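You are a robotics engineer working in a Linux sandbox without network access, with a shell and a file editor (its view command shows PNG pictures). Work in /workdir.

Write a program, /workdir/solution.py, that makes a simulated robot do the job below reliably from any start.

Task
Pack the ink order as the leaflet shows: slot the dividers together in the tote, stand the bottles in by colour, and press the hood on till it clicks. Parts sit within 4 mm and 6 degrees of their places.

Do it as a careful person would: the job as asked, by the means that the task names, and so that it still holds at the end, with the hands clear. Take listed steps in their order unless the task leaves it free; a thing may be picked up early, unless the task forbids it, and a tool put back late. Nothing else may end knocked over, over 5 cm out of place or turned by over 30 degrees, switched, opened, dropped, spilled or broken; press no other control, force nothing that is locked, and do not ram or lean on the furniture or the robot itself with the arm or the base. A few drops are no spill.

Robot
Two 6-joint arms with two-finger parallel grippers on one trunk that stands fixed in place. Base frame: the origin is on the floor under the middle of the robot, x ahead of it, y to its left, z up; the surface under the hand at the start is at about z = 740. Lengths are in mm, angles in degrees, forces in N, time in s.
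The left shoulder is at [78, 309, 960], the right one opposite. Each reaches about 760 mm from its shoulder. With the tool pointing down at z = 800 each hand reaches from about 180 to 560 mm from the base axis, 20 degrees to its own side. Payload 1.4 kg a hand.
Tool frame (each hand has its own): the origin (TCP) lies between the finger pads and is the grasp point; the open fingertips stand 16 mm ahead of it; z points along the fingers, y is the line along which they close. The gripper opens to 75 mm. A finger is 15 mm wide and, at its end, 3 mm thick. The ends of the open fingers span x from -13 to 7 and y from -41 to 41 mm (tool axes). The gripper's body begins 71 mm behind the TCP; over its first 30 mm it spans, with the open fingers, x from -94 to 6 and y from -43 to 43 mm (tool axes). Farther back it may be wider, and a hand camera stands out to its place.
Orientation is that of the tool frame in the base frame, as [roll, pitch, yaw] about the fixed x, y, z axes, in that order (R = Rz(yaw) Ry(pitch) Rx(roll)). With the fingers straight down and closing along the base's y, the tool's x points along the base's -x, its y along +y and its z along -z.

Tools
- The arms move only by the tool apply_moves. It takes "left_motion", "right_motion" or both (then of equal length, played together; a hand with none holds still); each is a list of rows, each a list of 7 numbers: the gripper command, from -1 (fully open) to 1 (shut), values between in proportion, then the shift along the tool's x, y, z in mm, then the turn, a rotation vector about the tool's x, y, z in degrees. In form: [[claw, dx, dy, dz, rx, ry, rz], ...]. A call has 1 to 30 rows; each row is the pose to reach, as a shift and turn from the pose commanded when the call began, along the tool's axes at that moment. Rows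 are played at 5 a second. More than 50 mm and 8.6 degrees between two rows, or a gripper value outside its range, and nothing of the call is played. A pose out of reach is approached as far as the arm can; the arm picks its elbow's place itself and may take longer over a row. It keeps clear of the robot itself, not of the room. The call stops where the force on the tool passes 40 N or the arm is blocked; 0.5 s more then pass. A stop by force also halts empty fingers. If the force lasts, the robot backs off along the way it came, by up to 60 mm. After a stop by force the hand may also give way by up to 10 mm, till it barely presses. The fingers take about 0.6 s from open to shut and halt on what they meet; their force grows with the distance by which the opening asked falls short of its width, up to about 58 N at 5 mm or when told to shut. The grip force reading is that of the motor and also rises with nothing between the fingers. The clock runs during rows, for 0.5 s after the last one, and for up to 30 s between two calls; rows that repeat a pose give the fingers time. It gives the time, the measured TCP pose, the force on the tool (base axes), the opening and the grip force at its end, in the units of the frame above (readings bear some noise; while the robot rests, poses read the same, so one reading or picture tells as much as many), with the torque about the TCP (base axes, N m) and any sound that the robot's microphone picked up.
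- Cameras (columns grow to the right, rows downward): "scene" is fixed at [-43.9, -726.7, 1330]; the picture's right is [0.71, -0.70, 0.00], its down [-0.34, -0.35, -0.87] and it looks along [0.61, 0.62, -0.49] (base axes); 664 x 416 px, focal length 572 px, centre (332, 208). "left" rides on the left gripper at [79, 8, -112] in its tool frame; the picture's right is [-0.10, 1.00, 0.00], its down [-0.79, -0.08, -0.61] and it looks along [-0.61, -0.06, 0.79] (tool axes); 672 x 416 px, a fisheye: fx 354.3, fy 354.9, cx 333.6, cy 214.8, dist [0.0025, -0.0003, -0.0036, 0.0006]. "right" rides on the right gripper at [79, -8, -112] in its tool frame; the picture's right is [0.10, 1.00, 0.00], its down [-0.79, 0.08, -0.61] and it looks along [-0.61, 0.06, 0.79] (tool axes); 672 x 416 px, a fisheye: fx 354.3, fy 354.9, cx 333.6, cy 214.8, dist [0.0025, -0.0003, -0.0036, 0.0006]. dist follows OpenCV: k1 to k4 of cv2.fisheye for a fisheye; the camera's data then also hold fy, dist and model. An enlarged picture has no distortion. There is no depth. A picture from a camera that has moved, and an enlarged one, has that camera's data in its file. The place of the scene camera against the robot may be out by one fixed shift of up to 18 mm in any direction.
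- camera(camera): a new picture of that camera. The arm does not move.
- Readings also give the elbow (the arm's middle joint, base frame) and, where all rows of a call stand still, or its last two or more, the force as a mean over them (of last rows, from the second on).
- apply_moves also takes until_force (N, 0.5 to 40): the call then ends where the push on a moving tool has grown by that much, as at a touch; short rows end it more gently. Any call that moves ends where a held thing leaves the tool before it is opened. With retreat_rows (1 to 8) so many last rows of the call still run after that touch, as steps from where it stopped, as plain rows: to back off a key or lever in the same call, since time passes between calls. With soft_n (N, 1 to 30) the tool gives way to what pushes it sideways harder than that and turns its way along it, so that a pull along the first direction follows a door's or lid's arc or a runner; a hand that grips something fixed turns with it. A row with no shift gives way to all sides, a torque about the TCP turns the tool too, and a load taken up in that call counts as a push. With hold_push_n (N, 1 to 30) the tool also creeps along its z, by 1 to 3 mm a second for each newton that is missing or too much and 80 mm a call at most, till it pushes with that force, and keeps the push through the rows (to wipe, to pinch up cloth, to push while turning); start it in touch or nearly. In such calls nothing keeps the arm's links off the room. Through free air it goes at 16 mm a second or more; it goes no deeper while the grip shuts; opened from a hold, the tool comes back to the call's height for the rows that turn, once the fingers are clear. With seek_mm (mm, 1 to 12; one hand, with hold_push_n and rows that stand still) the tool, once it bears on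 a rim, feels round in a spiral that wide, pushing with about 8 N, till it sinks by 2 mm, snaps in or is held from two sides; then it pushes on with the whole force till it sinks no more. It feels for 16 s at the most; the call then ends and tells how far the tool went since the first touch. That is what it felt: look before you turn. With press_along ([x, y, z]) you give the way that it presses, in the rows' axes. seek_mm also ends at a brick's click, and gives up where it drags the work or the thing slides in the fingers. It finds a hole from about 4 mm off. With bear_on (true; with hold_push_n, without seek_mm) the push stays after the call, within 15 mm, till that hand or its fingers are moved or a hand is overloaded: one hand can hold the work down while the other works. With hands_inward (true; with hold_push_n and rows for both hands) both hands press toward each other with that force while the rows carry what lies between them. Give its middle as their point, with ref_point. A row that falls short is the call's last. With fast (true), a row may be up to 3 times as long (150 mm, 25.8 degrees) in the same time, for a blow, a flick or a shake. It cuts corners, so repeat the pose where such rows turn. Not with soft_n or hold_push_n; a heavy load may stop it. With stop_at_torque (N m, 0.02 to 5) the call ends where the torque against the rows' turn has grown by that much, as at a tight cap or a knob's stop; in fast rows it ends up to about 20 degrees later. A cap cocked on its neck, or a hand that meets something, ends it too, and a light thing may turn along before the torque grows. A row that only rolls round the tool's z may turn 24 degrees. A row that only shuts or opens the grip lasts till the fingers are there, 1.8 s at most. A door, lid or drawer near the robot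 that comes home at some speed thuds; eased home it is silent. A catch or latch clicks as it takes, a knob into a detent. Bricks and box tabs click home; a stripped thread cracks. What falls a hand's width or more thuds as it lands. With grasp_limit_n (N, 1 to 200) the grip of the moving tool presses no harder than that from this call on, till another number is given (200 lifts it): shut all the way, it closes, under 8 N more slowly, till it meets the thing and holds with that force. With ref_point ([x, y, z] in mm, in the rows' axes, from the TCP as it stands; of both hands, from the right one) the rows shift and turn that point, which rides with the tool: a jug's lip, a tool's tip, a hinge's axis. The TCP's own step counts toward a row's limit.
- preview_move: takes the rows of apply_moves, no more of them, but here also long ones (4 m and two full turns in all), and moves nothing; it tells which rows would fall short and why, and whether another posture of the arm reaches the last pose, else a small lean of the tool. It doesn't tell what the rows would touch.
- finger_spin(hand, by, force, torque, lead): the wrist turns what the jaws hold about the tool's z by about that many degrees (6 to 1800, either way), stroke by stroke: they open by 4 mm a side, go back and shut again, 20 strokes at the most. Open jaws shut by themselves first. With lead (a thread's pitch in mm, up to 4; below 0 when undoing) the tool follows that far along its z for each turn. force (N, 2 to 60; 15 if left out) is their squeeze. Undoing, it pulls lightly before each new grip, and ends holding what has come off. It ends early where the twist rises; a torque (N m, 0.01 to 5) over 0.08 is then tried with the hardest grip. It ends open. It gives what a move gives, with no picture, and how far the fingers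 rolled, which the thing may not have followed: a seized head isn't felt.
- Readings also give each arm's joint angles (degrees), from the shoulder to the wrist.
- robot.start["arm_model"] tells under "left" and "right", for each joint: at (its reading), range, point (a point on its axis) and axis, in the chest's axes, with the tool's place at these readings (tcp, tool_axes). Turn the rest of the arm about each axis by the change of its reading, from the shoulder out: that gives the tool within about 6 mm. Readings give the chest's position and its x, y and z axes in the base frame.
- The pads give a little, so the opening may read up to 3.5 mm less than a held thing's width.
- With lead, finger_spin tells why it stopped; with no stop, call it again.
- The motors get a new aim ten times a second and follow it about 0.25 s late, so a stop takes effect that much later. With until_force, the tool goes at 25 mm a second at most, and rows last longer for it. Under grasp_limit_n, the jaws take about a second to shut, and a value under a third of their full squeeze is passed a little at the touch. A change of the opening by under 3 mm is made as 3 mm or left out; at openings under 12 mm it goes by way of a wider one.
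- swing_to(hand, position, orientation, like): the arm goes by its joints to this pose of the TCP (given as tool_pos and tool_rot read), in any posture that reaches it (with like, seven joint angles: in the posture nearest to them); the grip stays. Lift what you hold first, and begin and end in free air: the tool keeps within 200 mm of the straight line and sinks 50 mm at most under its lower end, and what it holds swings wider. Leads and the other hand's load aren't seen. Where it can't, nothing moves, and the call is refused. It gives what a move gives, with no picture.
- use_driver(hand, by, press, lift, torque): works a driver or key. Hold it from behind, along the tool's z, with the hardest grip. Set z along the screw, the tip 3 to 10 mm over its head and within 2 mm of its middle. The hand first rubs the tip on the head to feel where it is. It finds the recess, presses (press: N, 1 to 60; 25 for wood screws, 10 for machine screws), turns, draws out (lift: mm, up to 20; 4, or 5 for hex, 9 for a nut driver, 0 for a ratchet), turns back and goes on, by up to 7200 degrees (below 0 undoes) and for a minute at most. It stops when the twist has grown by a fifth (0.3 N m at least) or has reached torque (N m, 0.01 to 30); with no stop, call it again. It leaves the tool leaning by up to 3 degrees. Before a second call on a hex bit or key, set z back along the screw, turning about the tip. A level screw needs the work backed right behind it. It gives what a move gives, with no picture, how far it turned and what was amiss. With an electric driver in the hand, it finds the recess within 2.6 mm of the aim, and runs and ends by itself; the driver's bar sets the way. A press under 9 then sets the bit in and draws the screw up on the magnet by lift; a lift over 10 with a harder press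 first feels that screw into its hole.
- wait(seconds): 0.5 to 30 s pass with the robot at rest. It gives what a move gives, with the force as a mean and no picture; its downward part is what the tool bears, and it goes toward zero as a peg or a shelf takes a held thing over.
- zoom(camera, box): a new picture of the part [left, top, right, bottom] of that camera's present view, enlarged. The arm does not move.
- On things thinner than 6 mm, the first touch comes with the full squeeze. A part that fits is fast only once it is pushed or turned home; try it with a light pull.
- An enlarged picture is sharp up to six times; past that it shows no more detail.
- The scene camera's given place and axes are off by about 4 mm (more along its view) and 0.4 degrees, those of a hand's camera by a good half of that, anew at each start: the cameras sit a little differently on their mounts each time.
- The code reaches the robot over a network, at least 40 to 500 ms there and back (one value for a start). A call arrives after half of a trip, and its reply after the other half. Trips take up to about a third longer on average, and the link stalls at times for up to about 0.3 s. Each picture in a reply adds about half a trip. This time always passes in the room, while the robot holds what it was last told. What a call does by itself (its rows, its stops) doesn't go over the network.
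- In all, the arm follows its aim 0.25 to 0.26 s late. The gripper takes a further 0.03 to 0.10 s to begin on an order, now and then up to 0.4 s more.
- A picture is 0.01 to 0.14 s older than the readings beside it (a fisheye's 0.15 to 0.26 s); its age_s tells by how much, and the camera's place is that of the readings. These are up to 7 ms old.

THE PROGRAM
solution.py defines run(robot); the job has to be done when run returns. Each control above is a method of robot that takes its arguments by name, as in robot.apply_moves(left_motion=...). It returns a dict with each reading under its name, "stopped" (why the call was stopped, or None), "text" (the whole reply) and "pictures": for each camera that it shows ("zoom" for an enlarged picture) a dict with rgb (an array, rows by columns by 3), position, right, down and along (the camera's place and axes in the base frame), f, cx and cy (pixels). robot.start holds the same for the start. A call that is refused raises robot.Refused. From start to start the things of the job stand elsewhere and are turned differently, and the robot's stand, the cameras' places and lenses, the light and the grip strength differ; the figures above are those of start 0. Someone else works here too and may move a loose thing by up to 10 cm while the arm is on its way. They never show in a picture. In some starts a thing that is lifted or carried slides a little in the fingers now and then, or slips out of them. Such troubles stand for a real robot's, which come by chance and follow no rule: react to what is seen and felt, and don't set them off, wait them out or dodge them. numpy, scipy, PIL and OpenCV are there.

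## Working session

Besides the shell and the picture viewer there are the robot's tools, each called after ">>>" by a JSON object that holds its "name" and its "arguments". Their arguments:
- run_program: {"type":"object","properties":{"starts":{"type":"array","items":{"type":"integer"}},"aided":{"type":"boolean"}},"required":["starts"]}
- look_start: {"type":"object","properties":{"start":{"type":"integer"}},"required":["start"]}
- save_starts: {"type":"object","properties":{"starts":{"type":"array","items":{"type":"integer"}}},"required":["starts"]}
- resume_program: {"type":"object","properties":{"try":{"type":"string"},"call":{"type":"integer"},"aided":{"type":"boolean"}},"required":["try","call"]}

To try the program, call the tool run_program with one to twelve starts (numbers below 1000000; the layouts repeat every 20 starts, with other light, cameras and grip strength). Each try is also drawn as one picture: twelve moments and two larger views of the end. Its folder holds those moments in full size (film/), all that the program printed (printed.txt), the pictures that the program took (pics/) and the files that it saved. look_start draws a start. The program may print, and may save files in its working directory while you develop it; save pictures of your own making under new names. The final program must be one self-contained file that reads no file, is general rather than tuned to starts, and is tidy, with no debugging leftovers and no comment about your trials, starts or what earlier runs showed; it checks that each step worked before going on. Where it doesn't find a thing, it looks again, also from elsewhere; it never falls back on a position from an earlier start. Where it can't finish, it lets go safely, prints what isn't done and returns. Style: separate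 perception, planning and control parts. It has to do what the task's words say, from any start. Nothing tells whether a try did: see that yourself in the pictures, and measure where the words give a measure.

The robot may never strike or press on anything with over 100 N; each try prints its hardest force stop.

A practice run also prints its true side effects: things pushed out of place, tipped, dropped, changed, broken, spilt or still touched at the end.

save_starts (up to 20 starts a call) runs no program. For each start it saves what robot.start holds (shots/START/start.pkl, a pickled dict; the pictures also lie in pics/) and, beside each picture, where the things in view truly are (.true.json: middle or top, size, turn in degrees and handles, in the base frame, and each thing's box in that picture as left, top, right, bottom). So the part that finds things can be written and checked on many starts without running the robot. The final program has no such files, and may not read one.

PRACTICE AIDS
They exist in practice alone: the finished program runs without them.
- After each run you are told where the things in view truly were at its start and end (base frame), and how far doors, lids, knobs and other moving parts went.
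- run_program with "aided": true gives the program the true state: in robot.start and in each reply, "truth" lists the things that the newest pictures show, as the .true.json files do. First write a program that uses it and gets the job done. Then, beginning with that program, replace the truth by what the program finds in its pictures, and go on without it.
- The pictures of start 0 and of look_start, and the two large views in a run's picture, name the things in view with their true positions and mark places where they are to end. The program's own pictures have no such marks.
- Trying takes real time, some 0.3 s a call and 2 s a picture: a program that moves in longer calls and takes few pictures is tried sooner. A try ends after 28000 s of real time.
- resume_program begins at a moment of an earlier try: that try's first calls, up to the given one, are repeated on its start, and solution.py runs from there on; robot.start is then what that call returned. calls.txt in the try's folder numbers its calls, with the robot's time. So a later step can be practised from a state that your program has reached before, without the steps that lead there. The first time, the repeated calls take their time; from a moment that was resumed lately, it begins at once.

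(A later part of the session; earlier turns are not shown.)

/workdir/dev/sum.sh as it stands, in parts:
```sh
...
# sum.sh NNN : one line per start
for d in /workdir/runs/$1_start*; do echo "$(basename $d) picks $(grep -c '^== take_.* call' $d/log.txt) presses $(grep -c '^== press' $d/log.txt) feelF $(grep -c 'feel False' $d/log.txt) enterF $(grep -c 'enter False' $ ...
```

>>> {"name": "run_program", "arguments": {"starts": [0,1,2,3,4,5,6,7,8,9,10,11], "aided": true}}

```text
start 0: the program ran to its end; ended at 294 s after 142 calls; force stops 0; side effects: none; picture: runs/046_start0/film.png
truly, at the start (base frame, mm): short divider middle [563.0, 147.0, 782.0], turned 1.0 degrees; short divider middle [562.0, 185.0, 782.0], turned 1.0 degrees; short divider middle [562.0, 223.0, 782.0], turned 1.0 degrees; long divider middle [561.0, 261.0, 782.0], turned 1.0 degrees; long divider middle [561.0, 299.0, 782.0], turned 1.0 degrees; red ink bottle middle [515.0, -264.0, 791.0], turned -90.0 degrees; blue ink bottle middle [353.0, -134.0, 791.0], turned -54.0 degrees; blue ink bottle middle [366.0, -344.0, 791.0], turned -42.0 degrees; red ink bottle middle [631.0, -183.0, 791.0], turned 4.0 degrees; black ink bottle middle [378.0, -223.0, 791.0], turned -15.0 degrees; black ink bottle middle [515.0, -338.0, 791.0], turned 25.0 degrees; black ink bottle middle [440.0, -338.0, 791.0], turned 48.0 degrees; black ink bottle middle [619.0, -271.0, 791.0], turned 86.0 degrees; red ink bottle middle [436.0, -426.0, 791.0], turned 61.0 degrees; blue ink bottle middle [570.0, -437.0, 791.0], turned 141.0 degrees; blue ink bottle middle [459.0, -178.0, 791.0], turned 128.0 degrees
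truly, at the end (base frame, mm): short divider middle [535.0, 41.0, 784.0], turned 0.0 degrees; short divider middle [535.0, -8.0, 784.0], turned 0.0 degrees; short divider middle [534.0, -59.0, 784.0], turned 0.0 degrees; long divider middle [510.0, -8.0, 784.0], turned -90.0 degrees; long divider middle [560.0, -8.0, 784.0], turned -90.0 degrees; red ink bottle middle [515.0, -264.0, 791.0], turned -90.0 degrees; blue ink bottle middle [353.0, -134.0, 791.0], turned -54.0 degrees; blue ink bottle middle [366.0, -344.0, 791.0], turned -42.0 degrees; red ink bottle middle [631.0, -183.0, 791.0], turned 4.0 degrees; black ink bottle middle [378.0, -223.0, 791.0], turned -15.0 degrees; black ink bottle middle [515.0, -338.0, 791.0], turned 25.0 degrees; black ink bottle middle [440.0, -338.0, 791.0], turned 48.0 degrees; black ink bottle middle [619.0, -271.0, 791.0], turned 86.0 degrees; red ink bottle middle [436.0, -426.0, 791.0], turned 61.0 degrees; blue ink bottle middle [570.0, -437.0, 791.0], turned 141.0 degrees; blue ink bottle middle [459.0, -178.0, 791.0], turned 128.0 degrees
inject 0 long divider row 5 of 8 z 61
Setback with divider 1: the long divider slipped out of the fingers.
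The order is packed.
calls 142 t 294.0 cpu 46

start 1: the program ran to its end; ended at 282 s after 159 calls; force stops 0; side effects: none; picture: runs/046_start1/film.png
truly, at the start (base frame, mm): short divider middle [526.0, 156.0, 782.0], turned 7.0 degrees; short divider middle [522.0, 194.0, 782.0], turned 7.0 degrees; short divider middle [517.0, 232.0, 782.0], turned 7.0 degrees; long divider middle [512.0, 269.0, 782.0], turned 7.0 degrees; long divider middle [507.0, 307.0, 782.0], turned 7.0 degrees; red ink bottle middle [511.0, -264.0, 791.0], turned -87.0 degrees; blue ink bottle middle [328.0, -131.0, 791.0], turned -31.0 degrees; blue ink bottle middle [435.0, -421.0, 791.0], turned -42.0 degrees; red ink bottle middle [613.0, -183.0, 791.0], turned -4.0 degrees; black ink bottle middle [421.0, -195.0, 791.0], turned -31.0 degrees; black ink bottle middle [515.0, -343.0, 791.0], turned 25.0 degrees; black ink bottle middle [380.0, -303.0, 791.0], turned 77.0 degrees; black ink bottle middle [594.0, -266.0, 791.0], turned 82.0 degrees; red ink bottle middle [512.0, -438.0, 791.0], turned 112.0 degrees; blue ink bottle middle [666.0, -398.0, 791.0], turned 96.0 degrees; blue ink bottle middle [521.0, -197.0, 791.0], turned 145.0 degrees
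truly, at the end (base frame, mm): short divider middle [535.0, 42.0, 784.0], turned -1.0 degrees; short divider middle [534.0, -8.0, 784.0], turned 0.0 degrees; short divider middle [534.0, -59.0, 784.0], turned 0.0 degrees; long divider middle [509.0, -8.0, 784.0], turned -90.0 degrees; long divider middle [559.0, -8.0, 784.0], turned -90.0 degrees; red ink bottle middle [511.0, -264.0, 791.0], turned -87.0 degrees; blue ink bottle middle [328.0, -131.0, 791.0], turned -31.0 degrees; blue ink bottle middle [435.0, -421.0, 791.0], turned -42.0 degrees; red ink bottle middle [613.0, -183.0, 791.0], turned -4.0 degrees; black ink bottle middle [421.0, -195.0, 791.0], turned -31.0 degrees; black ink bottle middle [515.0, -343.0, 791.0], turned 25.0 degrees; black ink bottle middle [380.0, -303.0, 791.0], turned 77.0 degrees; black ink bottle middle [594.0, -266.0, 791.0], turned 82.0 degrees; red ink bottle middle [512.0, -438.0, 791.0], turned 112.0 degrees; blue ink bottle middle [666.0, -398.0, 791.0], turned 96.0 degrees; blue ink bottle middle [521.0, -197.0, 791.0], turned 145.0 degrees
inject 3 short divider row 9 of 17 z 75
The order is packed.
calls 159 t 282.3 cpu 51

start 2: the program ran to its end; ended at 148 s after 55 calls; force stops 0; side effects: none; picture: runs/046_start2/film.png
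truly, at the start (base frame, mm): short divider middle [525.0, 161.0, 782.0], turned -2.0 degrees; short divider middle [526.0, 199.0, 782.0], turned -2.0 degrees; short divider middle [527.0, 237.0, 782.0], turned -2.0 degrees; long divider middle [528.0, 275.0, 782.0], turned -2.0 degrees; long divider middle [529.0, 313.0, 782.0], turned -2.0 degrees; red ink bottle middle [515.0, -264.0, 791.0], turned -90.0 degrees; blue ink bottle middle [335.0, -121.0, 791.0], turned -94.0 degrees; blue ink bottle middle [341.0, -345.0, 791.0], turned -48.0 degrees; red ink bottle middle [594.0, -191.0, 791.0], turned -17.0 degrees; black ink bottle middle [344.0, -187.0, 791.0], turned -13.0 degrees; black ink bottle middle [385.0, -263.0, 791.0], turned 24.0 degrees; black ink bottle middle [420.0, -379.0, 791.0], turned 40.0 degrees; black ink bottle middle [598.0, -260.0, 791.0], turned 83.0 degrees; red ink bottle middle [495.0, -414.0, 791.0], turned 110.0 degrees; blue ink bottle middle [691.0, -286.0, 791.0], turned 92.0 degrees; blue ink bottle middle [508.0, -200.0, 791.0], turned 111.0 degrees
truly, at the end (base frame, mm): short divider middle [525.0, 160.0, 782.0], turned -1.0 degrees; short divider middle [526.0, 198.0, 782.0], turned -1.0 degrees; short divider middle [527.0, 236.0, 782.0], turned -1.0 degrees; long divider middle [563.0, -5.0, 804.0], turned -75.0 degrees; long divider middle [529.0, 312.0, 782.0], turned -1.0 degrees; red ink bottle middle [515.0, -264.0, 791.0], turned -90.0 degrees; blue ink bottle middle [335.0, -121.0, 791.0], turned -94.0 degrees; blue ink bottle middle [341.0, -345.0, 791.0], turned -48.0 degrees; red ink bottle middle [594.0, -191.0, 791.0], turned -17.0 degrees; black ink bottle middle [344.0, -187.0, 791.0], turned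 -13.0 degrees; black ink bottle middle [385.0, -263.0, 791.0], turned 24.0 degrees; black ink bottle middle [420.0, -379.0, 791.0], turned 40.0 degrees; black ink bottle middle [598.0, -260.0, 791.0], turned 83.0 degrees; red ink bottle middle [495.0, -414.0, 791.0], turned 110.0 degrees; blue ink bottle middle [691.0, -286.0, 791.0], turned 92.0 degrees; blue ink bottle middle [508.0, -200.0, 791.0], turned 111.0 degrees
inject 0 long divider row 26 of 29 z 38
Setback with divider 1: the long divider slipped out of the fingers.
Setback with divider 1: the long divider is neither in its guides nor in the rack.
Setback with divider 1: the long divider is neither in its guides nor in the rack.
Setback with divider 1: the long divider is neither in its guides nor in the rack.
Setback with divider 1: the long divider is neither in its guides nor in the rack.
Not done: divider 1, divider 2, divider 3, divider 4, divider 5.
calls 55 t 147.5 cpu 19

start 3: the program ran to its end; ended at 319 s after 170 calls; force stops 0; side effects: none; picture: runs/046_start3/film.png
truly, at the start (base frame, mm): short divider middle [522.0, 120.0, 782.0], turned 3.0 degrees; short divider middle [520.0, 158.0, 782.0], turned 3.0 degrees; short divider middle [518.0, 196.0, 782.0], turned 3.0 degrees; long divider middle [516.0, 234.0, 782.0], turned 3.0 degrees; long divider middle [514.0, 272.0, 782.0], turned 3.0 degrees; red ink bottle middle [504.0, -312.0, 791.0], turned -94.0 degrees; blue ink bottle middle [357.0, -145.0, 791.0], turned -39.0 degrees; blue ink bottle middle [326.0, -376.0, 791.0], turned -45.0 degrees; red ink bottle middle [669.0, -205.0, 791.0], turned 10.0 degrees; black ink bottle middle [376.0, -230.0, 791.0], turned -23.0 degrees; black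 ink bottle middle [515.0, -393.0, 791.0], turned 18.0 degrees; black ink bottle middle [436.0, -310.0, 791.0], turned 62.0 degrees; black ink bottle middle [652.0, -305.0, 791.0], turned 90.0 degrees; red ink bottle middle [421.0, -420.0, 791.0], turned 76.0 degrees; blue ink bottle middle [562.0, -489.0, 791.0], turned 84.0 degrees; blue ink bottle middle [528.0, -242.0, 791.0], turned 128.0 degrees
truly, at the end (base frame, mm): short divider middle [535.0, -8.0, 784.0], turned -1.0 degrees; short divider middle [534.0, -59.0, 784.0], turned -1.0 degrees; short divider middle [534.0, -109.0, 784.0], turned -1.0 degrees; long divider middle [510.0, -58.0, 784.0], turned -90.0 degrees; long divider middle [560.0, -59.0, 784.0], turned -90.0 degrees; red ink bottle middle [504.0, -312.0, 791.0], turned -94.0 degrees; blue ink bottle middle [357.0, -145.0, 791.0], turned -39.0 degrees; blue ink bottle middle [326.0, -376.0, 791.0], turned -45.0 degrees; red ink bottle middle [669.0, -205.0, 791.0], turned 10.0 degrees; black ink bottle middle [376.0, -230.0, 791.0], turned -23.0 degrees; black ink bottle middle [515.0, -393.0, 791.0], turned 18.0 degrees; black ink bottle middle [436.0, -310.0, 791.0], turned 62.0 degrees; black ink bottle middle [652.0, -305.0, 791.0], turned 90.0 degrees; red ink bottle middle [421.0, -420.0, 791.0], turned 76.0 degrees; blue ink bottle middle [562.0, -489.0, 791.0], turned 84.0 degrees; blue ink bottle middle [528.0, -242.0, 791.0], turned 128.0 degrees
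inject 0 long divider row 1 of 5 z 4
Setback with divider 1: the long divider slipped out of the fingers.
The order is packed.
calls 170 t 318.6 cpu 57

start 4: the program ran to its end; ended at 322 s after 165 calls; force stops 0; side effects: none; picture: runs/046_start4/film.png
truly, at the start (base frame, mm): short divider middle [524.0, 104.0, 782.0], turned -2.0 degrees; short divider middle [525.0, 142.0, 782.0], turned -2.0 degrees; short divider middle [527.0, 180.0, 782.0], turned -2.0 degrees; long divider middle [528.0, 218.0, 782.0], turned -2.0 degrees; long divider middle [530.0, 256.0, 782.0], turned -2.0 degrees; red ink bottle middle [526.0, -315.0, 791.0], turned -89.0 degrees; blue ink bottle middle [352.0, -162.0, 791.0], turned -89.0 degrees; blue ink bottle middle [387.0, -488.0, 791.0], turned -44.0 degrees; red ink bottle middle [594.0, -235.0, 791.0], turned -21.0 degrees; black ink bottle middle [404.0, -278.0, 791.0], turned -5.0 degrees; black ink bottle middle [519.0, -389.0, 791.0], turned 23.0 degrees; black ink bottle middle [358.0, -362.0, 791.0], turned 37.0 degrees; black ink bottle middle [594.0, -310.0, 791.0], turned 74.0 degrees; red ink bottle middle [476.0, -472.0, 791.0], turned 111.0 degrees; blue ink bottle middle [715.0, -448.0, 791.0], turned 151.0 degrees; blue ink bottle middle [501.0, -232.0, 791.0], turned 138.0 degrees
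truly, at the end (base frame, mm): short divider middle [536.0, -8.0, 784.0], turned 0.0 degrees; short divider middle [535.0, -59.0, 784.0], turned 0.0 degrees; short divider middle [535.0, -109.0, 784.0], turned -1.0 degrees; long divider middle [510.0, -58.0, 784.0], turned -90.0 degrees; long divider middle [560.0, -58.0, 784.0], turned -90.0 degrees; red ink bottle middle [526.0, -315.0, 791.0], turned -89.0 degrees; blue ink bottle middle [352.0, -162.0, 791.0], turned -89.0 degrees; blue ink bottle middle [387.0, -488.0, 791.0], turned -44.0 degrees; red ink bottle middle [594.0, -235.0, 791.0], turned -21.0 degrees; black ink bottle middle [404.0, -278.0, 791.0], turned -5.0 degrees; black ink bottle middle [519.0, -389.0, 791.0], turned 23.0 degrees; black ink bottle middle [358.0, -362.0, 791.0], turned 37.0 degrees; black ink bottle middle [594.0, -310.0, 791.0], turned 74.0 degrees; red ink bottle middle [476.0, -472.0, 791.0], turned 111.0 degrees; blue ink bottle middle [715.0, -448.0, 791.0], turned 151.0 degrees; blue ink bottle middle [501.0, -232.0, 791.0], turned 138.0 degrees
inject 2 short divider row 1 of 3 z 95
The order is packed.
calls 165 t 322.3 cpu 54

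start 5: the program ran to its end; ended at 251 s after 115 calls; force stops 0; side effects: none; picture: runs/046_start5/film.png
truly, at the start (base frame, mm): short divider middle [538.0, 155.0, 782.0], turned -7.0 degrees; short divider middle [543.0, 193.0, 782.0], turned -7.0 degrees; short divider middle [548.0, 231.0, 782.0], turned -7.0 degrees; long divider middle [552.0, 269.0, 782.0], turned -7.0 degrees; long divider middle [557.0, 306.0, 782.0], turned -7.0 degrees; red ink bottle middle [508.0, -263.0, 791.0], turned -95.0 degrees; blue ink bottle middle [378.0, -137.0, 791.0], turned -62.0 degrees; blue ink bottle middle [356.0, -277.0, 791.0], turned -55.0 degrees; red ink bottle middle [607.0, -180.0, 791.0], turned -1.0 degrees; black ink bottle middle [439.0, -248.0, 791.0], turned -13.0 degrees; black ink bottle middle [515.0, -338.0, 791.0], turned 25.0 degrees; black ink bottle middle [435.0, -328.0, 791.0], turned 45.0 degrees; black ink bottle middle [579.0, -262.0, 791.0], turned 78.0 degrees; red ink bottle middle [466.0, -416.0, 791.0], turned 92.0 degrees; blue ink bottle middle [559.0, -452.0, 791.0], turned 129.0 degrees; blue ink bottle middle [536.0, -191.0, 791.0], turned 145.0 degrees
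truly, at the end (base frame, mm): short divider middle [538.0, 156.0, 782.0], turned -7.0 degrees; short divider middle [596.0, -32.0, 817.0], turned 13.0 degrees; short divider middle [534.0, -58.0, 784.0], turned 0.0 degrees; long divider middle [560.0, -8.0, 784.0], turned -90.0 degrees; long divider middle [510.0, -8.0, 784.0], turned -90.0 degrees; red ink bottle middle [508.0, -263.0, 791.0], turned -95.0 degrees; blue ink bottle middle [378.0, -137.0, 791.0], turned -62.0 degrees; blue ink bottle middle [356.0, -277.0, 791.0], turned -55.0 degrees; red ink bottle middle [607.0, -180.0, 791.0], turned -1.0 degrees; black ink bottle middle [439.0, -248.0, 791.0], turned -13.0 degrees; black ink bottle middle [515.0, -338.0, 791.0], turned 25.0 degrees; black ink bottle middle [435.0, -328.0, 791.0], turned 45.0 degrees; black ink bottle middle [579.0, -262.0, 791.0], turned 78.0 degrees; red ink bottle middle [466.0, -416.0, 791.0], turned 92.0 degrees; blue ink bottle middle [559.0, -452.0, 791.0], turned 129.0 degrees; blue ink bottle middle [536.0, -191.0, 791.0], turned 145.0 degrees
inject 3 short divider row 12 of 16 z 39
Setback with divider 4: the short divider slipped out of the fingers.
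Setback with divider 4: the short divider is neither in its guides nor in the rack.
Setback with divider 4: the short divider is neither in its guides nor in the rack.
Setback with divider 4: the short divider is neither in its guides nor in the rack.
Setback with divider 4: the short divider is neither in its guides nor in the rack.
Not done: divider 4, divider 5.
calls 115 t 251.1 cpu 41

start 6: the program ran to its end; ended at 257 s after 146 calls; force stops 0; side effects: none; picture: runs/046_start6/film.png
truly, at the start (base frame, mm): short divider middle [539.0, 118.0, 782.0], turned 2.0 degrees; short divider middle [538.0, 156.0, 782.0], turned 2.0 degrees; short divider middle [537.0, 194.0, 782.0], turned 2.0 degrees; long divider middle [536.0, 232.0, 782.0], turned 2.0 degrees; long divider middle [535.0, 270.0, 782.0], turned 2.0 degrees; red ink bottle middle [513.0, -312.0, 791.0], turned -93.0 degrees; blue ink bottle middle [328.0, -159.0, 791.0], turned -45.0 degrees; blue ink bottle middle [323.0, -370.0, 791.0], turned -25.0 degrees; red ink bottle middle [590.0, -240.0, 791.0], turned -21.0 degrees; black ink bottle middle [328.0, -270.0, 791.0], turned -18.0 degrees; black ink bottle middle [515.0, -389.0, 791.0], turned 25.0 degrees; black ink bottle middle [420.0, -401.0, 791.0], turned 73.0 degrees; black ink bottle middle [590.0, -314.0, 791.0], turned 71.0 degrees; red ink bottle middle [464.0, -499.0, 791.0], turned 97.0 degrees; blue ink bottle middle [559.0, -501.0, 791.0], turned 113.0 degrees; blue ink bottle middle [414.0, -235.0, 791.0], turned 174.0 degrees
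truly, at the end (base frame, mm): short divider middle [535.0, -10.0, 784.0], turned 1.0 degrees; short divider middle [534.0, -60.0, 784.0], turned 1.0 degrees; short divider middle [534.0, -110.0, 784.0], turned 1.0 degrees; long divider middle [509.0, -60.0, 784.0], turned -90.0 degrees; long divider middle [559.0, -59.0, 784.0], turned -90.0 degrees; red ink bottle middle [513.0, -312.0, 791.0], turned -93.0 degrees; blue ink bottle middle [328.0, -159.0, 791.0], turned -45.0 degrees; blue ink bottle middle [323.0, -370.0, 791.0], turned -25.0 degrees; red ink bottle middle [590.0, -240.0, 791.0], turned -21.0 degrees; black ink bottle middle [328.0, -270.0, 791.0], turned -18.0 degrees; black ink bottle middle [515.0, -389.0, 791.0], turned 25.0 degrees; black ink bottle middle [420.0, -401.0, 791.0], turned 73.0 degrees; black ink bottle middle [590.0, -314.0, 791.0], turned 71.0 degrees; red ink bottle middle [464.0, -499.0, 791.0], turned 97.0 degrees; blue ink bottle middle [559.0, -501.0, 791.0], turned 113.0 degrees; blue ink bottle middle [414.0, -235.0, 791.0], turned 174.0 degrees
inject 4 short divider row 2 of 4 z 101
The order is packed.
calls 146 t 257.2 cpu 53

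start 7: the program ran to its end; ended at 716 s after 672 calls; force stops 0; side effects: ink long1 is still touched; picture: runs/046_start7/film.png
truly, at the start (base frame, mm): short divider middle [521.0, 166.0, 782.0], turned -11.0 degrees; short divider middle [528.0, 203.0, 782.0], turned -11.0 degrees; short divider middle [535.0, 240.0, 782.0], turned -11.0 degrees; long divider middle [543.0, 278.0, 782.0], turned -11.0 degrees; long divider middle [550.0, 315.0, 782.0], turned -11.0 degrees; red ink bottle middle [503.0, -264.0, 791.0], turned -96.0 degrees; blue ink bottle middle [394.0, -119.0, 791.0], turned -68.0 degrees; blue ink bottle middle [413.0, -426.0, 791.0], turned -66.0 degrees; red ink bottle middle [673.0, -186.0, 791.0], turned -20.0 degrees; black ink bottle middle [360.0, -194.0, 791.0], turned 18.0 degrees; black ink bottle middle [518.0, -337.0, 791.0], turned 19.0 degrees; black ink bottle middle [328.0, -321.0, 791.0], turned 43.0 degrees; black ink bottle middle [671.0, -275.0, 791.0], turned 60.0 degrees; red ink bottle middle [405.0, -326.0, 791.0], turned 115.0 degrees; blue ink bottle middle [625.0, -456.0, 791.0], turned 83.0 degrees; blue ink bottle middle [506.0, -181.0, 791.0], turned 142.0 degrees
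truly, at the end (base frame, mm): short divider middle [520.0, 165.0, 782.0], turned -11.0 degrees; short divider middle [528.0, 202.0, 782.0], turned -11.0 degrees; short divider middle [535.0, 239.0, 782.0], turned -11.0 degrees; long divider middle [569.0, -8.0, 776.0], turned -92.0 degrees; long divider middle [566.0, -11.0, 916.0], turned -90.0 degrees; red ink bottle middle [503.0, -264.0, 791.0], turned -96.0 degrees; blue ink bottle middle [394.0, -119.0, 791.0], turned -68.0 degrees; blue ink bottle middle [413.0, -426.0, 791.0], turned -66.0 degrees; red ink bottle middle [673.0, -186.0, 791.0], turned -20.0 degrees; black ink bottle middle [360.0, -194.0, 791.0], turned 18.0 degrees; black ink bottle middle [518.0, -337.0, 791.0], turned 19.0 degrees; black ink bottle middle [328.0, -321.0, 791.0], turned 43.0 degrees; black ink bottle middle [671.0, -275.0, 791.0], turned 60.0 degrees; red ink bottle middle [405.0, -326.0, 791.0], turned 115.0 degrees; blue ink bottle middle [625.0, -456.0, 791.0], turned 83.0 degrees; blue ink bottle middle [506.0, -181.0, 791.0], turned 142.0 degrees
inject 0 long divider row 20 of 26 z 38
Setback with divider 1: the long divider slipped out of the fingers.
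Setback with divider 1: the fingers did not close on the long divider.
Setback with divider 1: the long divider did not go in.
Setback with divider 1: the long divider did not go in.
Setback with divider 1: the long divider did not go in.
Setback with withdrawing: there is no place to set the long divider down.
Setback with withdrawing: there is no place to set the long divider down.
Setback with withdrawing: there is no place to set the long divider down.
Setback with withdrawing: there is no place to set the long divider down.
Setback with withdrawing: there is no place to set the long divider down.
Not done: divider 1, divider 2, divider 3, divider 4, divider 5.
calls 672 t 716.1 cpu 230

start 8: the program ran to its end; ended at 295 s after 160 calls; force stops 0; side effects: none; picture: runs/046_start8/film.png
truly, at the start (base frame, mm): short divider middle [510.0, 169.0, 782.0], turned -5.0 degrees; short divider middle [514.0, 207.0, 782.0], turned -5.0 degrees; short divider middle [517.0, 245.0, 782.0], turned -5.0 degrees; long divider middle [520.0, 283.0, 782.0], turned -5.0 degrees; long divider middle [524.0, 321.0, 782.0], turned -5.0 degrees; red ink bottle middle [509.0, -262.0, 791.0], turned -94.0 degrees; blue ink bottle middle [362.0, -120.0, 791.0], turned -93.0 degrees; blue ink bottle middle [351.0, -355.0, 791.0], turned -71.0 degrees; red ink bottle middle [634.0, -176.0, 791.0], turned -24.0 degrees; black ink bottle middle [392.0, -230.0, 791.0], turned 2.0 degrees; black ink bottle middle [515.0, -338.0, 791.0], turned 25.0 degrees; black ink bottle middle [430.0, -361.0, 791.0], turned 46.0 degrees; black ink bottle middle [635.0, -265.0, 791.0], turned 85.0 degrees; red ink bottle middle [514.0, -436.0, 791.0], turned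 88.0 degrees; blue ink bottle middle [598.0, -450.0, 791.0], turned 119.0 degrees; blue ink bottle middle [516.0, -190.0, 791.0], turned 135.0 degrees
truly, at the end (base frame, mm): short divider middle [537.0, 42.0, 784.0], turned 0.0 degrees; short divider middle [536.0, -8.0, 784.0], turned 0.0 degrees; short divider middle [536.0, -59.0, 784.0], turned 0.0 degrees; long divider middle [561.0, -8.0, 784.0], turned -90.0 degrees; long divider middle [511.0, -8.0, 784.0], turned -90.0 degrees; red ink bottle middle [509.0, -262.0, 791.0], turned -94.0 degrees; blue ink bottle middle [362.0, -120.0, 791.0], turned -93.0 degrees; blue ink bottle middle [351.0, -355.0, 791.0], turned -71.0 degrees; red ink bottle middle [634.0, -176.0, 791.0], turned -24.0 degrees; black ink bottle middle [392.0, -230.0, 791.0], turned 2.0 degrees; black ink bottle middle [515.0, -338.0, 791.0], turned 25.0 degrees; black ink bottle middle [430.0, -361.0, 791.0], turned 46.0 degrees; black ink bottle middle [635.0, -265.0, 791.0], turned 85.0 degrees; red ink bottle middle [514.0, -436.0, 791.0], turned 88.0 degrees; blue ink bottle middle [598.0, -450.0, 791.0], turned 119.0 degrees; blue ink bottle middle [516.0, -190.0, 791.0], turned 135.0 degrees
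inject 1 long divider row 2 of 5 z 6
Setback with divider 2: the long divider slipped out of the fingers.
The order is packed.
calls 160 t 294.5 cpu 54

start 9: the program ran to its end; ended at 229 s after 107 calls; force stops 0; side effects: none; picture: runs/046_start9/film.png
truly, at the start (base frame, mm): short divider middle [529.0, 154.0, 782.0], turned 1.0 degrees; short divider middle [528.0, 192.0, 782.0], turned 1.0 degrees; short divider middle [528.0, 230.0, 782.0], turned 1.0 degrees; long divider middle [528.0, 268.0, 782.0], turned 1.0 degrees; long divider middle [527.0, 306.0, 782.0], turned 1.0 degrees; red ink bottle middle [504.0, -264.0, 791.0], turned -88.0 degrees; blue ink bottle middle [352.0, -117.0, 791.0], turned -68.0 degrees; blue ink bottle middle [384.0, -433.0, 791.0], turned -39.0 degrees; red ink bottle middle [596.0, -185.0, 791.0], turned -18.0 degrees; black ink bottle middle [366.0, -276.0, 791.0], turned 12.0 degrees; black ink bottle middle [514.0, -342.0, 791.0], turned 24.0 degrees; black ink bottle middle [420.0, -349.0, 791.0], turned 42.0 degrees; black ink bottle middle [646.0, -262.0, 791.0], turned 91.0 degrees; red ink bottle middle [467.0, -457.0, 791.0], turned 75.0 degrees; blue ink bottle middle [581.0, -434.0, 791.0], turned 103.0 degrees; blue ink bottle middle [519.0, -178.0, 791.0], turned 137.0 degrees
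truly, at the end (base frame, mm): short divider middle [529.0, 154.0, 782.0], turned 0.0 degrees; short divider middle [528.0, 190.0, 782.0], turned 0.0 degrees; short divider middle [535.0, 206.0, 795.0], turned 0.0 degrees; long divider middle [511.0, -11.0, 784.0], turned -90.0 degrees; long divider middle [561.0, -9.0, 784.0], turned -90.0 degrees; red ink bottle middle [504.0, -264.0, 791.0], turned -88.0 degrees; blue ink bottle middle [352.0, -117.0, 791.0], turned -68.0 degrees; blue ink bottle middle [384.0, -433.0, 791.0], turned -39.0 degrees; red ink bottle middle [596.0, -185.0, 791.0], turned -18.0 degrees; black ink bottle middle [366.0, -276.0, 791.0], turned 12.0 degrees; black ink bottle middle [514.0, -342.0, 791.0], turned 24.0 degrees; black ink bottle middle [420.0, -349.0, 791.0], turned 42.0 degrees; black ink bottle middle [646.0, -262.0, 791.0], turned 91.0 degrees; red ink bottle middle [467.0, -457.0, 791.0], turned 75.0 degrees; blue ink bottle middle [581.0, -434.0, 791.0], turned 103.0 degrees; blue ink bottle middle [519.0, -178.0, 791.0], turned 137.0 degrees
inject 2 short divider row 1 of 20 z 34
Setback with divider 3: the short divider slipped out of the fingers.
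Setback with divider 3: the short divider is neither in its guides nor in the rack.
Setback with divider 3: the short divider is neither in its guides nor in the rack.
Setback with divider 3: the short divider is neither in its guides nor in the rack.
Setback with divider 3: the short divider is neither in its guides nor in the rack.
Not done: divider 3, divider 4, divider 5.
calls 107 t 228.4 cpu 37

start 10: the program ran to its end; ended at 251 s after 129 calls; force stops 0; side effects: none; picture: runs/046_start10/film.png
truly, at the start (base frame, mm): short divider middle [520.0, 162.0, 782.0], turned 9.0 degrees; short divider middle [514.0, 200.0, 782.0], turned 9.0 degrees; short divider middle [509.0, 237.0, 782.0], turned 9.0 degrees; long divider middle [503.0, 275.0, 782.0], turned 9.0 degrees; long divider middle [497.0, 312.0, 782.0], turned 9.0 degrees; red ink bottle middle [521.0, -267.0, 791.0], turned -89.0 degrees; blue ink bottle middle [370.0, -162.0, 791.0], turned -79.0 degrees; blue ink bottle middle [363.0, -354.0, 791.0], turned -28.0 degrees; red ink bottle middle [642.0, -196.0, 791.0], turned -13.0 degrees; black ink bottle middle [344.0, -240.0, 791.0], turned -33.0 degrees; black ink bottle middle [518.0, -333.0, 791.0], turned 11.0 degrees; black ink bottle middle [439.0, -325.0, 791.0], turned 73.0 degrees; black ink bottle middle [681.0, -283.0, 791.0], turned 72.0 degrees; red ink bottle middle [493.0, -454.0, 791.0], turned 108.0 degrees; blue ink bottle middle [646.0, -435.0, 791.0], turned 138.0 degrees; blue ink bottle middle [546.0, -182.0, 791.0], turned 139.0 degrees
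truly, at the end (base frame, mm): short divider middle [521.0, 164.0, 782.0], turned 9.0 degrees; short divider middle [614.0, 48.0, 800.0], turned -17.0 degrees; short divider middle [534.0, -58.0, 784.0], turned 0.0 degrees; long divider middle [509.0, -8.0, 784.0], turned -90.0 degrees; long divider middle [559.0, -8.0, 784.0], turned -90.0 degrees; red ink bottle middle [521.0, -267.0, 791.0], turned -89.0 degrees; blue ink bottle middle [370.0, -162.0, 791.0], turned -79.0 degrees; blue ink bottle middle [363.0, -354.0, 791.0], turned -28.0 degrees; red ink bottle middle [642.0, -196.0, 791.0], turned -13.0 degrees; black ink bottle middle [344.0, -240.0, 791.0], turned -33.0 degrees; black ink bottle middle [518.0, -333.0, 791.0], turned 11.0 degrees; black ink bottle middle [439.0, -325.0, 791.0], turned 73.0 degrees; black ink bottle middle [681.0, -283.0, 791.0], turned 72.0 degrees; red ink bottle middle [493.0, -454.0, 791.0], turned 108.0 degrees; blue ink bottle middle [646.0, -435.0, 791.0], turned 138.0 degrees; blue ink bottle middle [546.0, -182.0, 791.0], turned 139.0 degrees
inject 3 short divider row 10 of 15 z 38
Setback with divider 4: the short divider slipped out of the fingers.
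Setback with divider 4: the short divider is neither in its guides nor in the rack.
Setback with divider 4: the short divider is neither in its guides nor in the rack.
Setback with divider 4: the short divider is neither in its guides nor in the rack.
Setback with divider 4: the short divider is neither in its guides nor in the rack.
Not done: divider 4, divider 5.
calls 129 t 250.7 cpu 44

start 11: the program ran to its end; ended at 119 s after 50 calls; force stops 0; side effects: none; picture: runs/046_start11/film.png
truly, at the start (base frame, mm): short divider middle [544.0, 114.0, 782.0], turned 4.0 degrees; short divider middle [542.0, 152.0, 782.0], turned 4.0 degrees; short divider middle [539.0, 190.0, 782.0], turned 4.0 degrees; long divider middle [537.0, 228.0, 782.0], turned 4.0 degrees; long divider middle [534.0, 266.0, 782.0], turned 4.0 degrees; red ink bottle middle [515.0, -314.0, 791.0], turned -90.0 degrees; blue ink bottle middle [359.0, -119.0, 791.0], turned -95.0 degrees; blue ink bottle middle [325.0, -336.0, 791.0], turned -73.0 degrees; red ink bottle middle [599.0, -237.0, 791.0], turned -31.0 degrees; black ink bottle middle [332.0, -221.0, 791.0], turned -15.0 degrees; black ink bottle middle [516.0, -380.0, 791.0], turned 28.0 degrees; black ink bottle middle [429.0, -351.0, 791.0], turned 35.0 degrees; black ink bottle middle [607.0, -306.0, 791.0], turned 83.0 degrees; red ink bottle middle [500.0, -504.0, 791.0], turned 104.0 degrees; blue ink bottle middle [625.0, -500.0, 791.0], turned 130.0 degrees; blue ink bottle middle [504.0, -243.0, 791.0], turned 165.0 degrees
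truly, at the end (base frame, mm): short divider middle [544.0, 114.0, 782.0], turned 4.0 degrees; short divider middle [542.0, 152.0, 782.0], turned 4.0 degrees; short divider middle [539.0, 190.0, 782.0], turned 4.0 degrees; long divider middle [537.0, 228.0, 782.0], turned 4.0 degrees; long divider middle [576.0, -84.0, 789.0], turned -5.0 degrees; red ink bottle middle [515.0, -314.0, 791.0], turned -90.0 degrees; blue ink bottle middle [359.0, -119.0, 791.0], turned -95.0 degrees; blue ink bottle middle [325.0, -336.0, 791.0], turned -73.0 degrees; red ink bottle middle [599.0, -237.0, 791.0], turned -31.0 degrees; black ink bottle middle [332.0, -221.0, 791.0], turned -15.0 degrees; black ink bottle middle [516.0, -380.0, 791.0], turned 28.0 degrees; black ink bottle middle [429.0, -351.0, 791.0], turned 35.0 degrees; black ink bottle middle [607.0, -306.0, 791.0], turned 83.0 degrees; red ink bottle middle [500.0, -504.0, 791.0], turned 104.0 degrees; blue ink bottle middle [625.0, -500.0, 791.0], turned 130.0 degrees; blue ink bottle middle [504.0, -243.0, 791.0], turned 165.0 degrees
inject 0 long divider row 21 of 30 z 38
Setback with divider 1: the long divider slipped out of the fingers.
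Setback with divider 1: the long divider is neither in its guides nor in the rack.
Setback with divider 1: the long divider is neither in its guides nor in the rack.
Setback with divider 1: the long divider is neither in its guides nor in the rack.
Setback with divider 1: the long divider is neither in its guides nor in the rack.
Not done: divider 1, divider 2, divider 3, divider 4, divider 5.
calls 50 t 119.4 cpu 18
```

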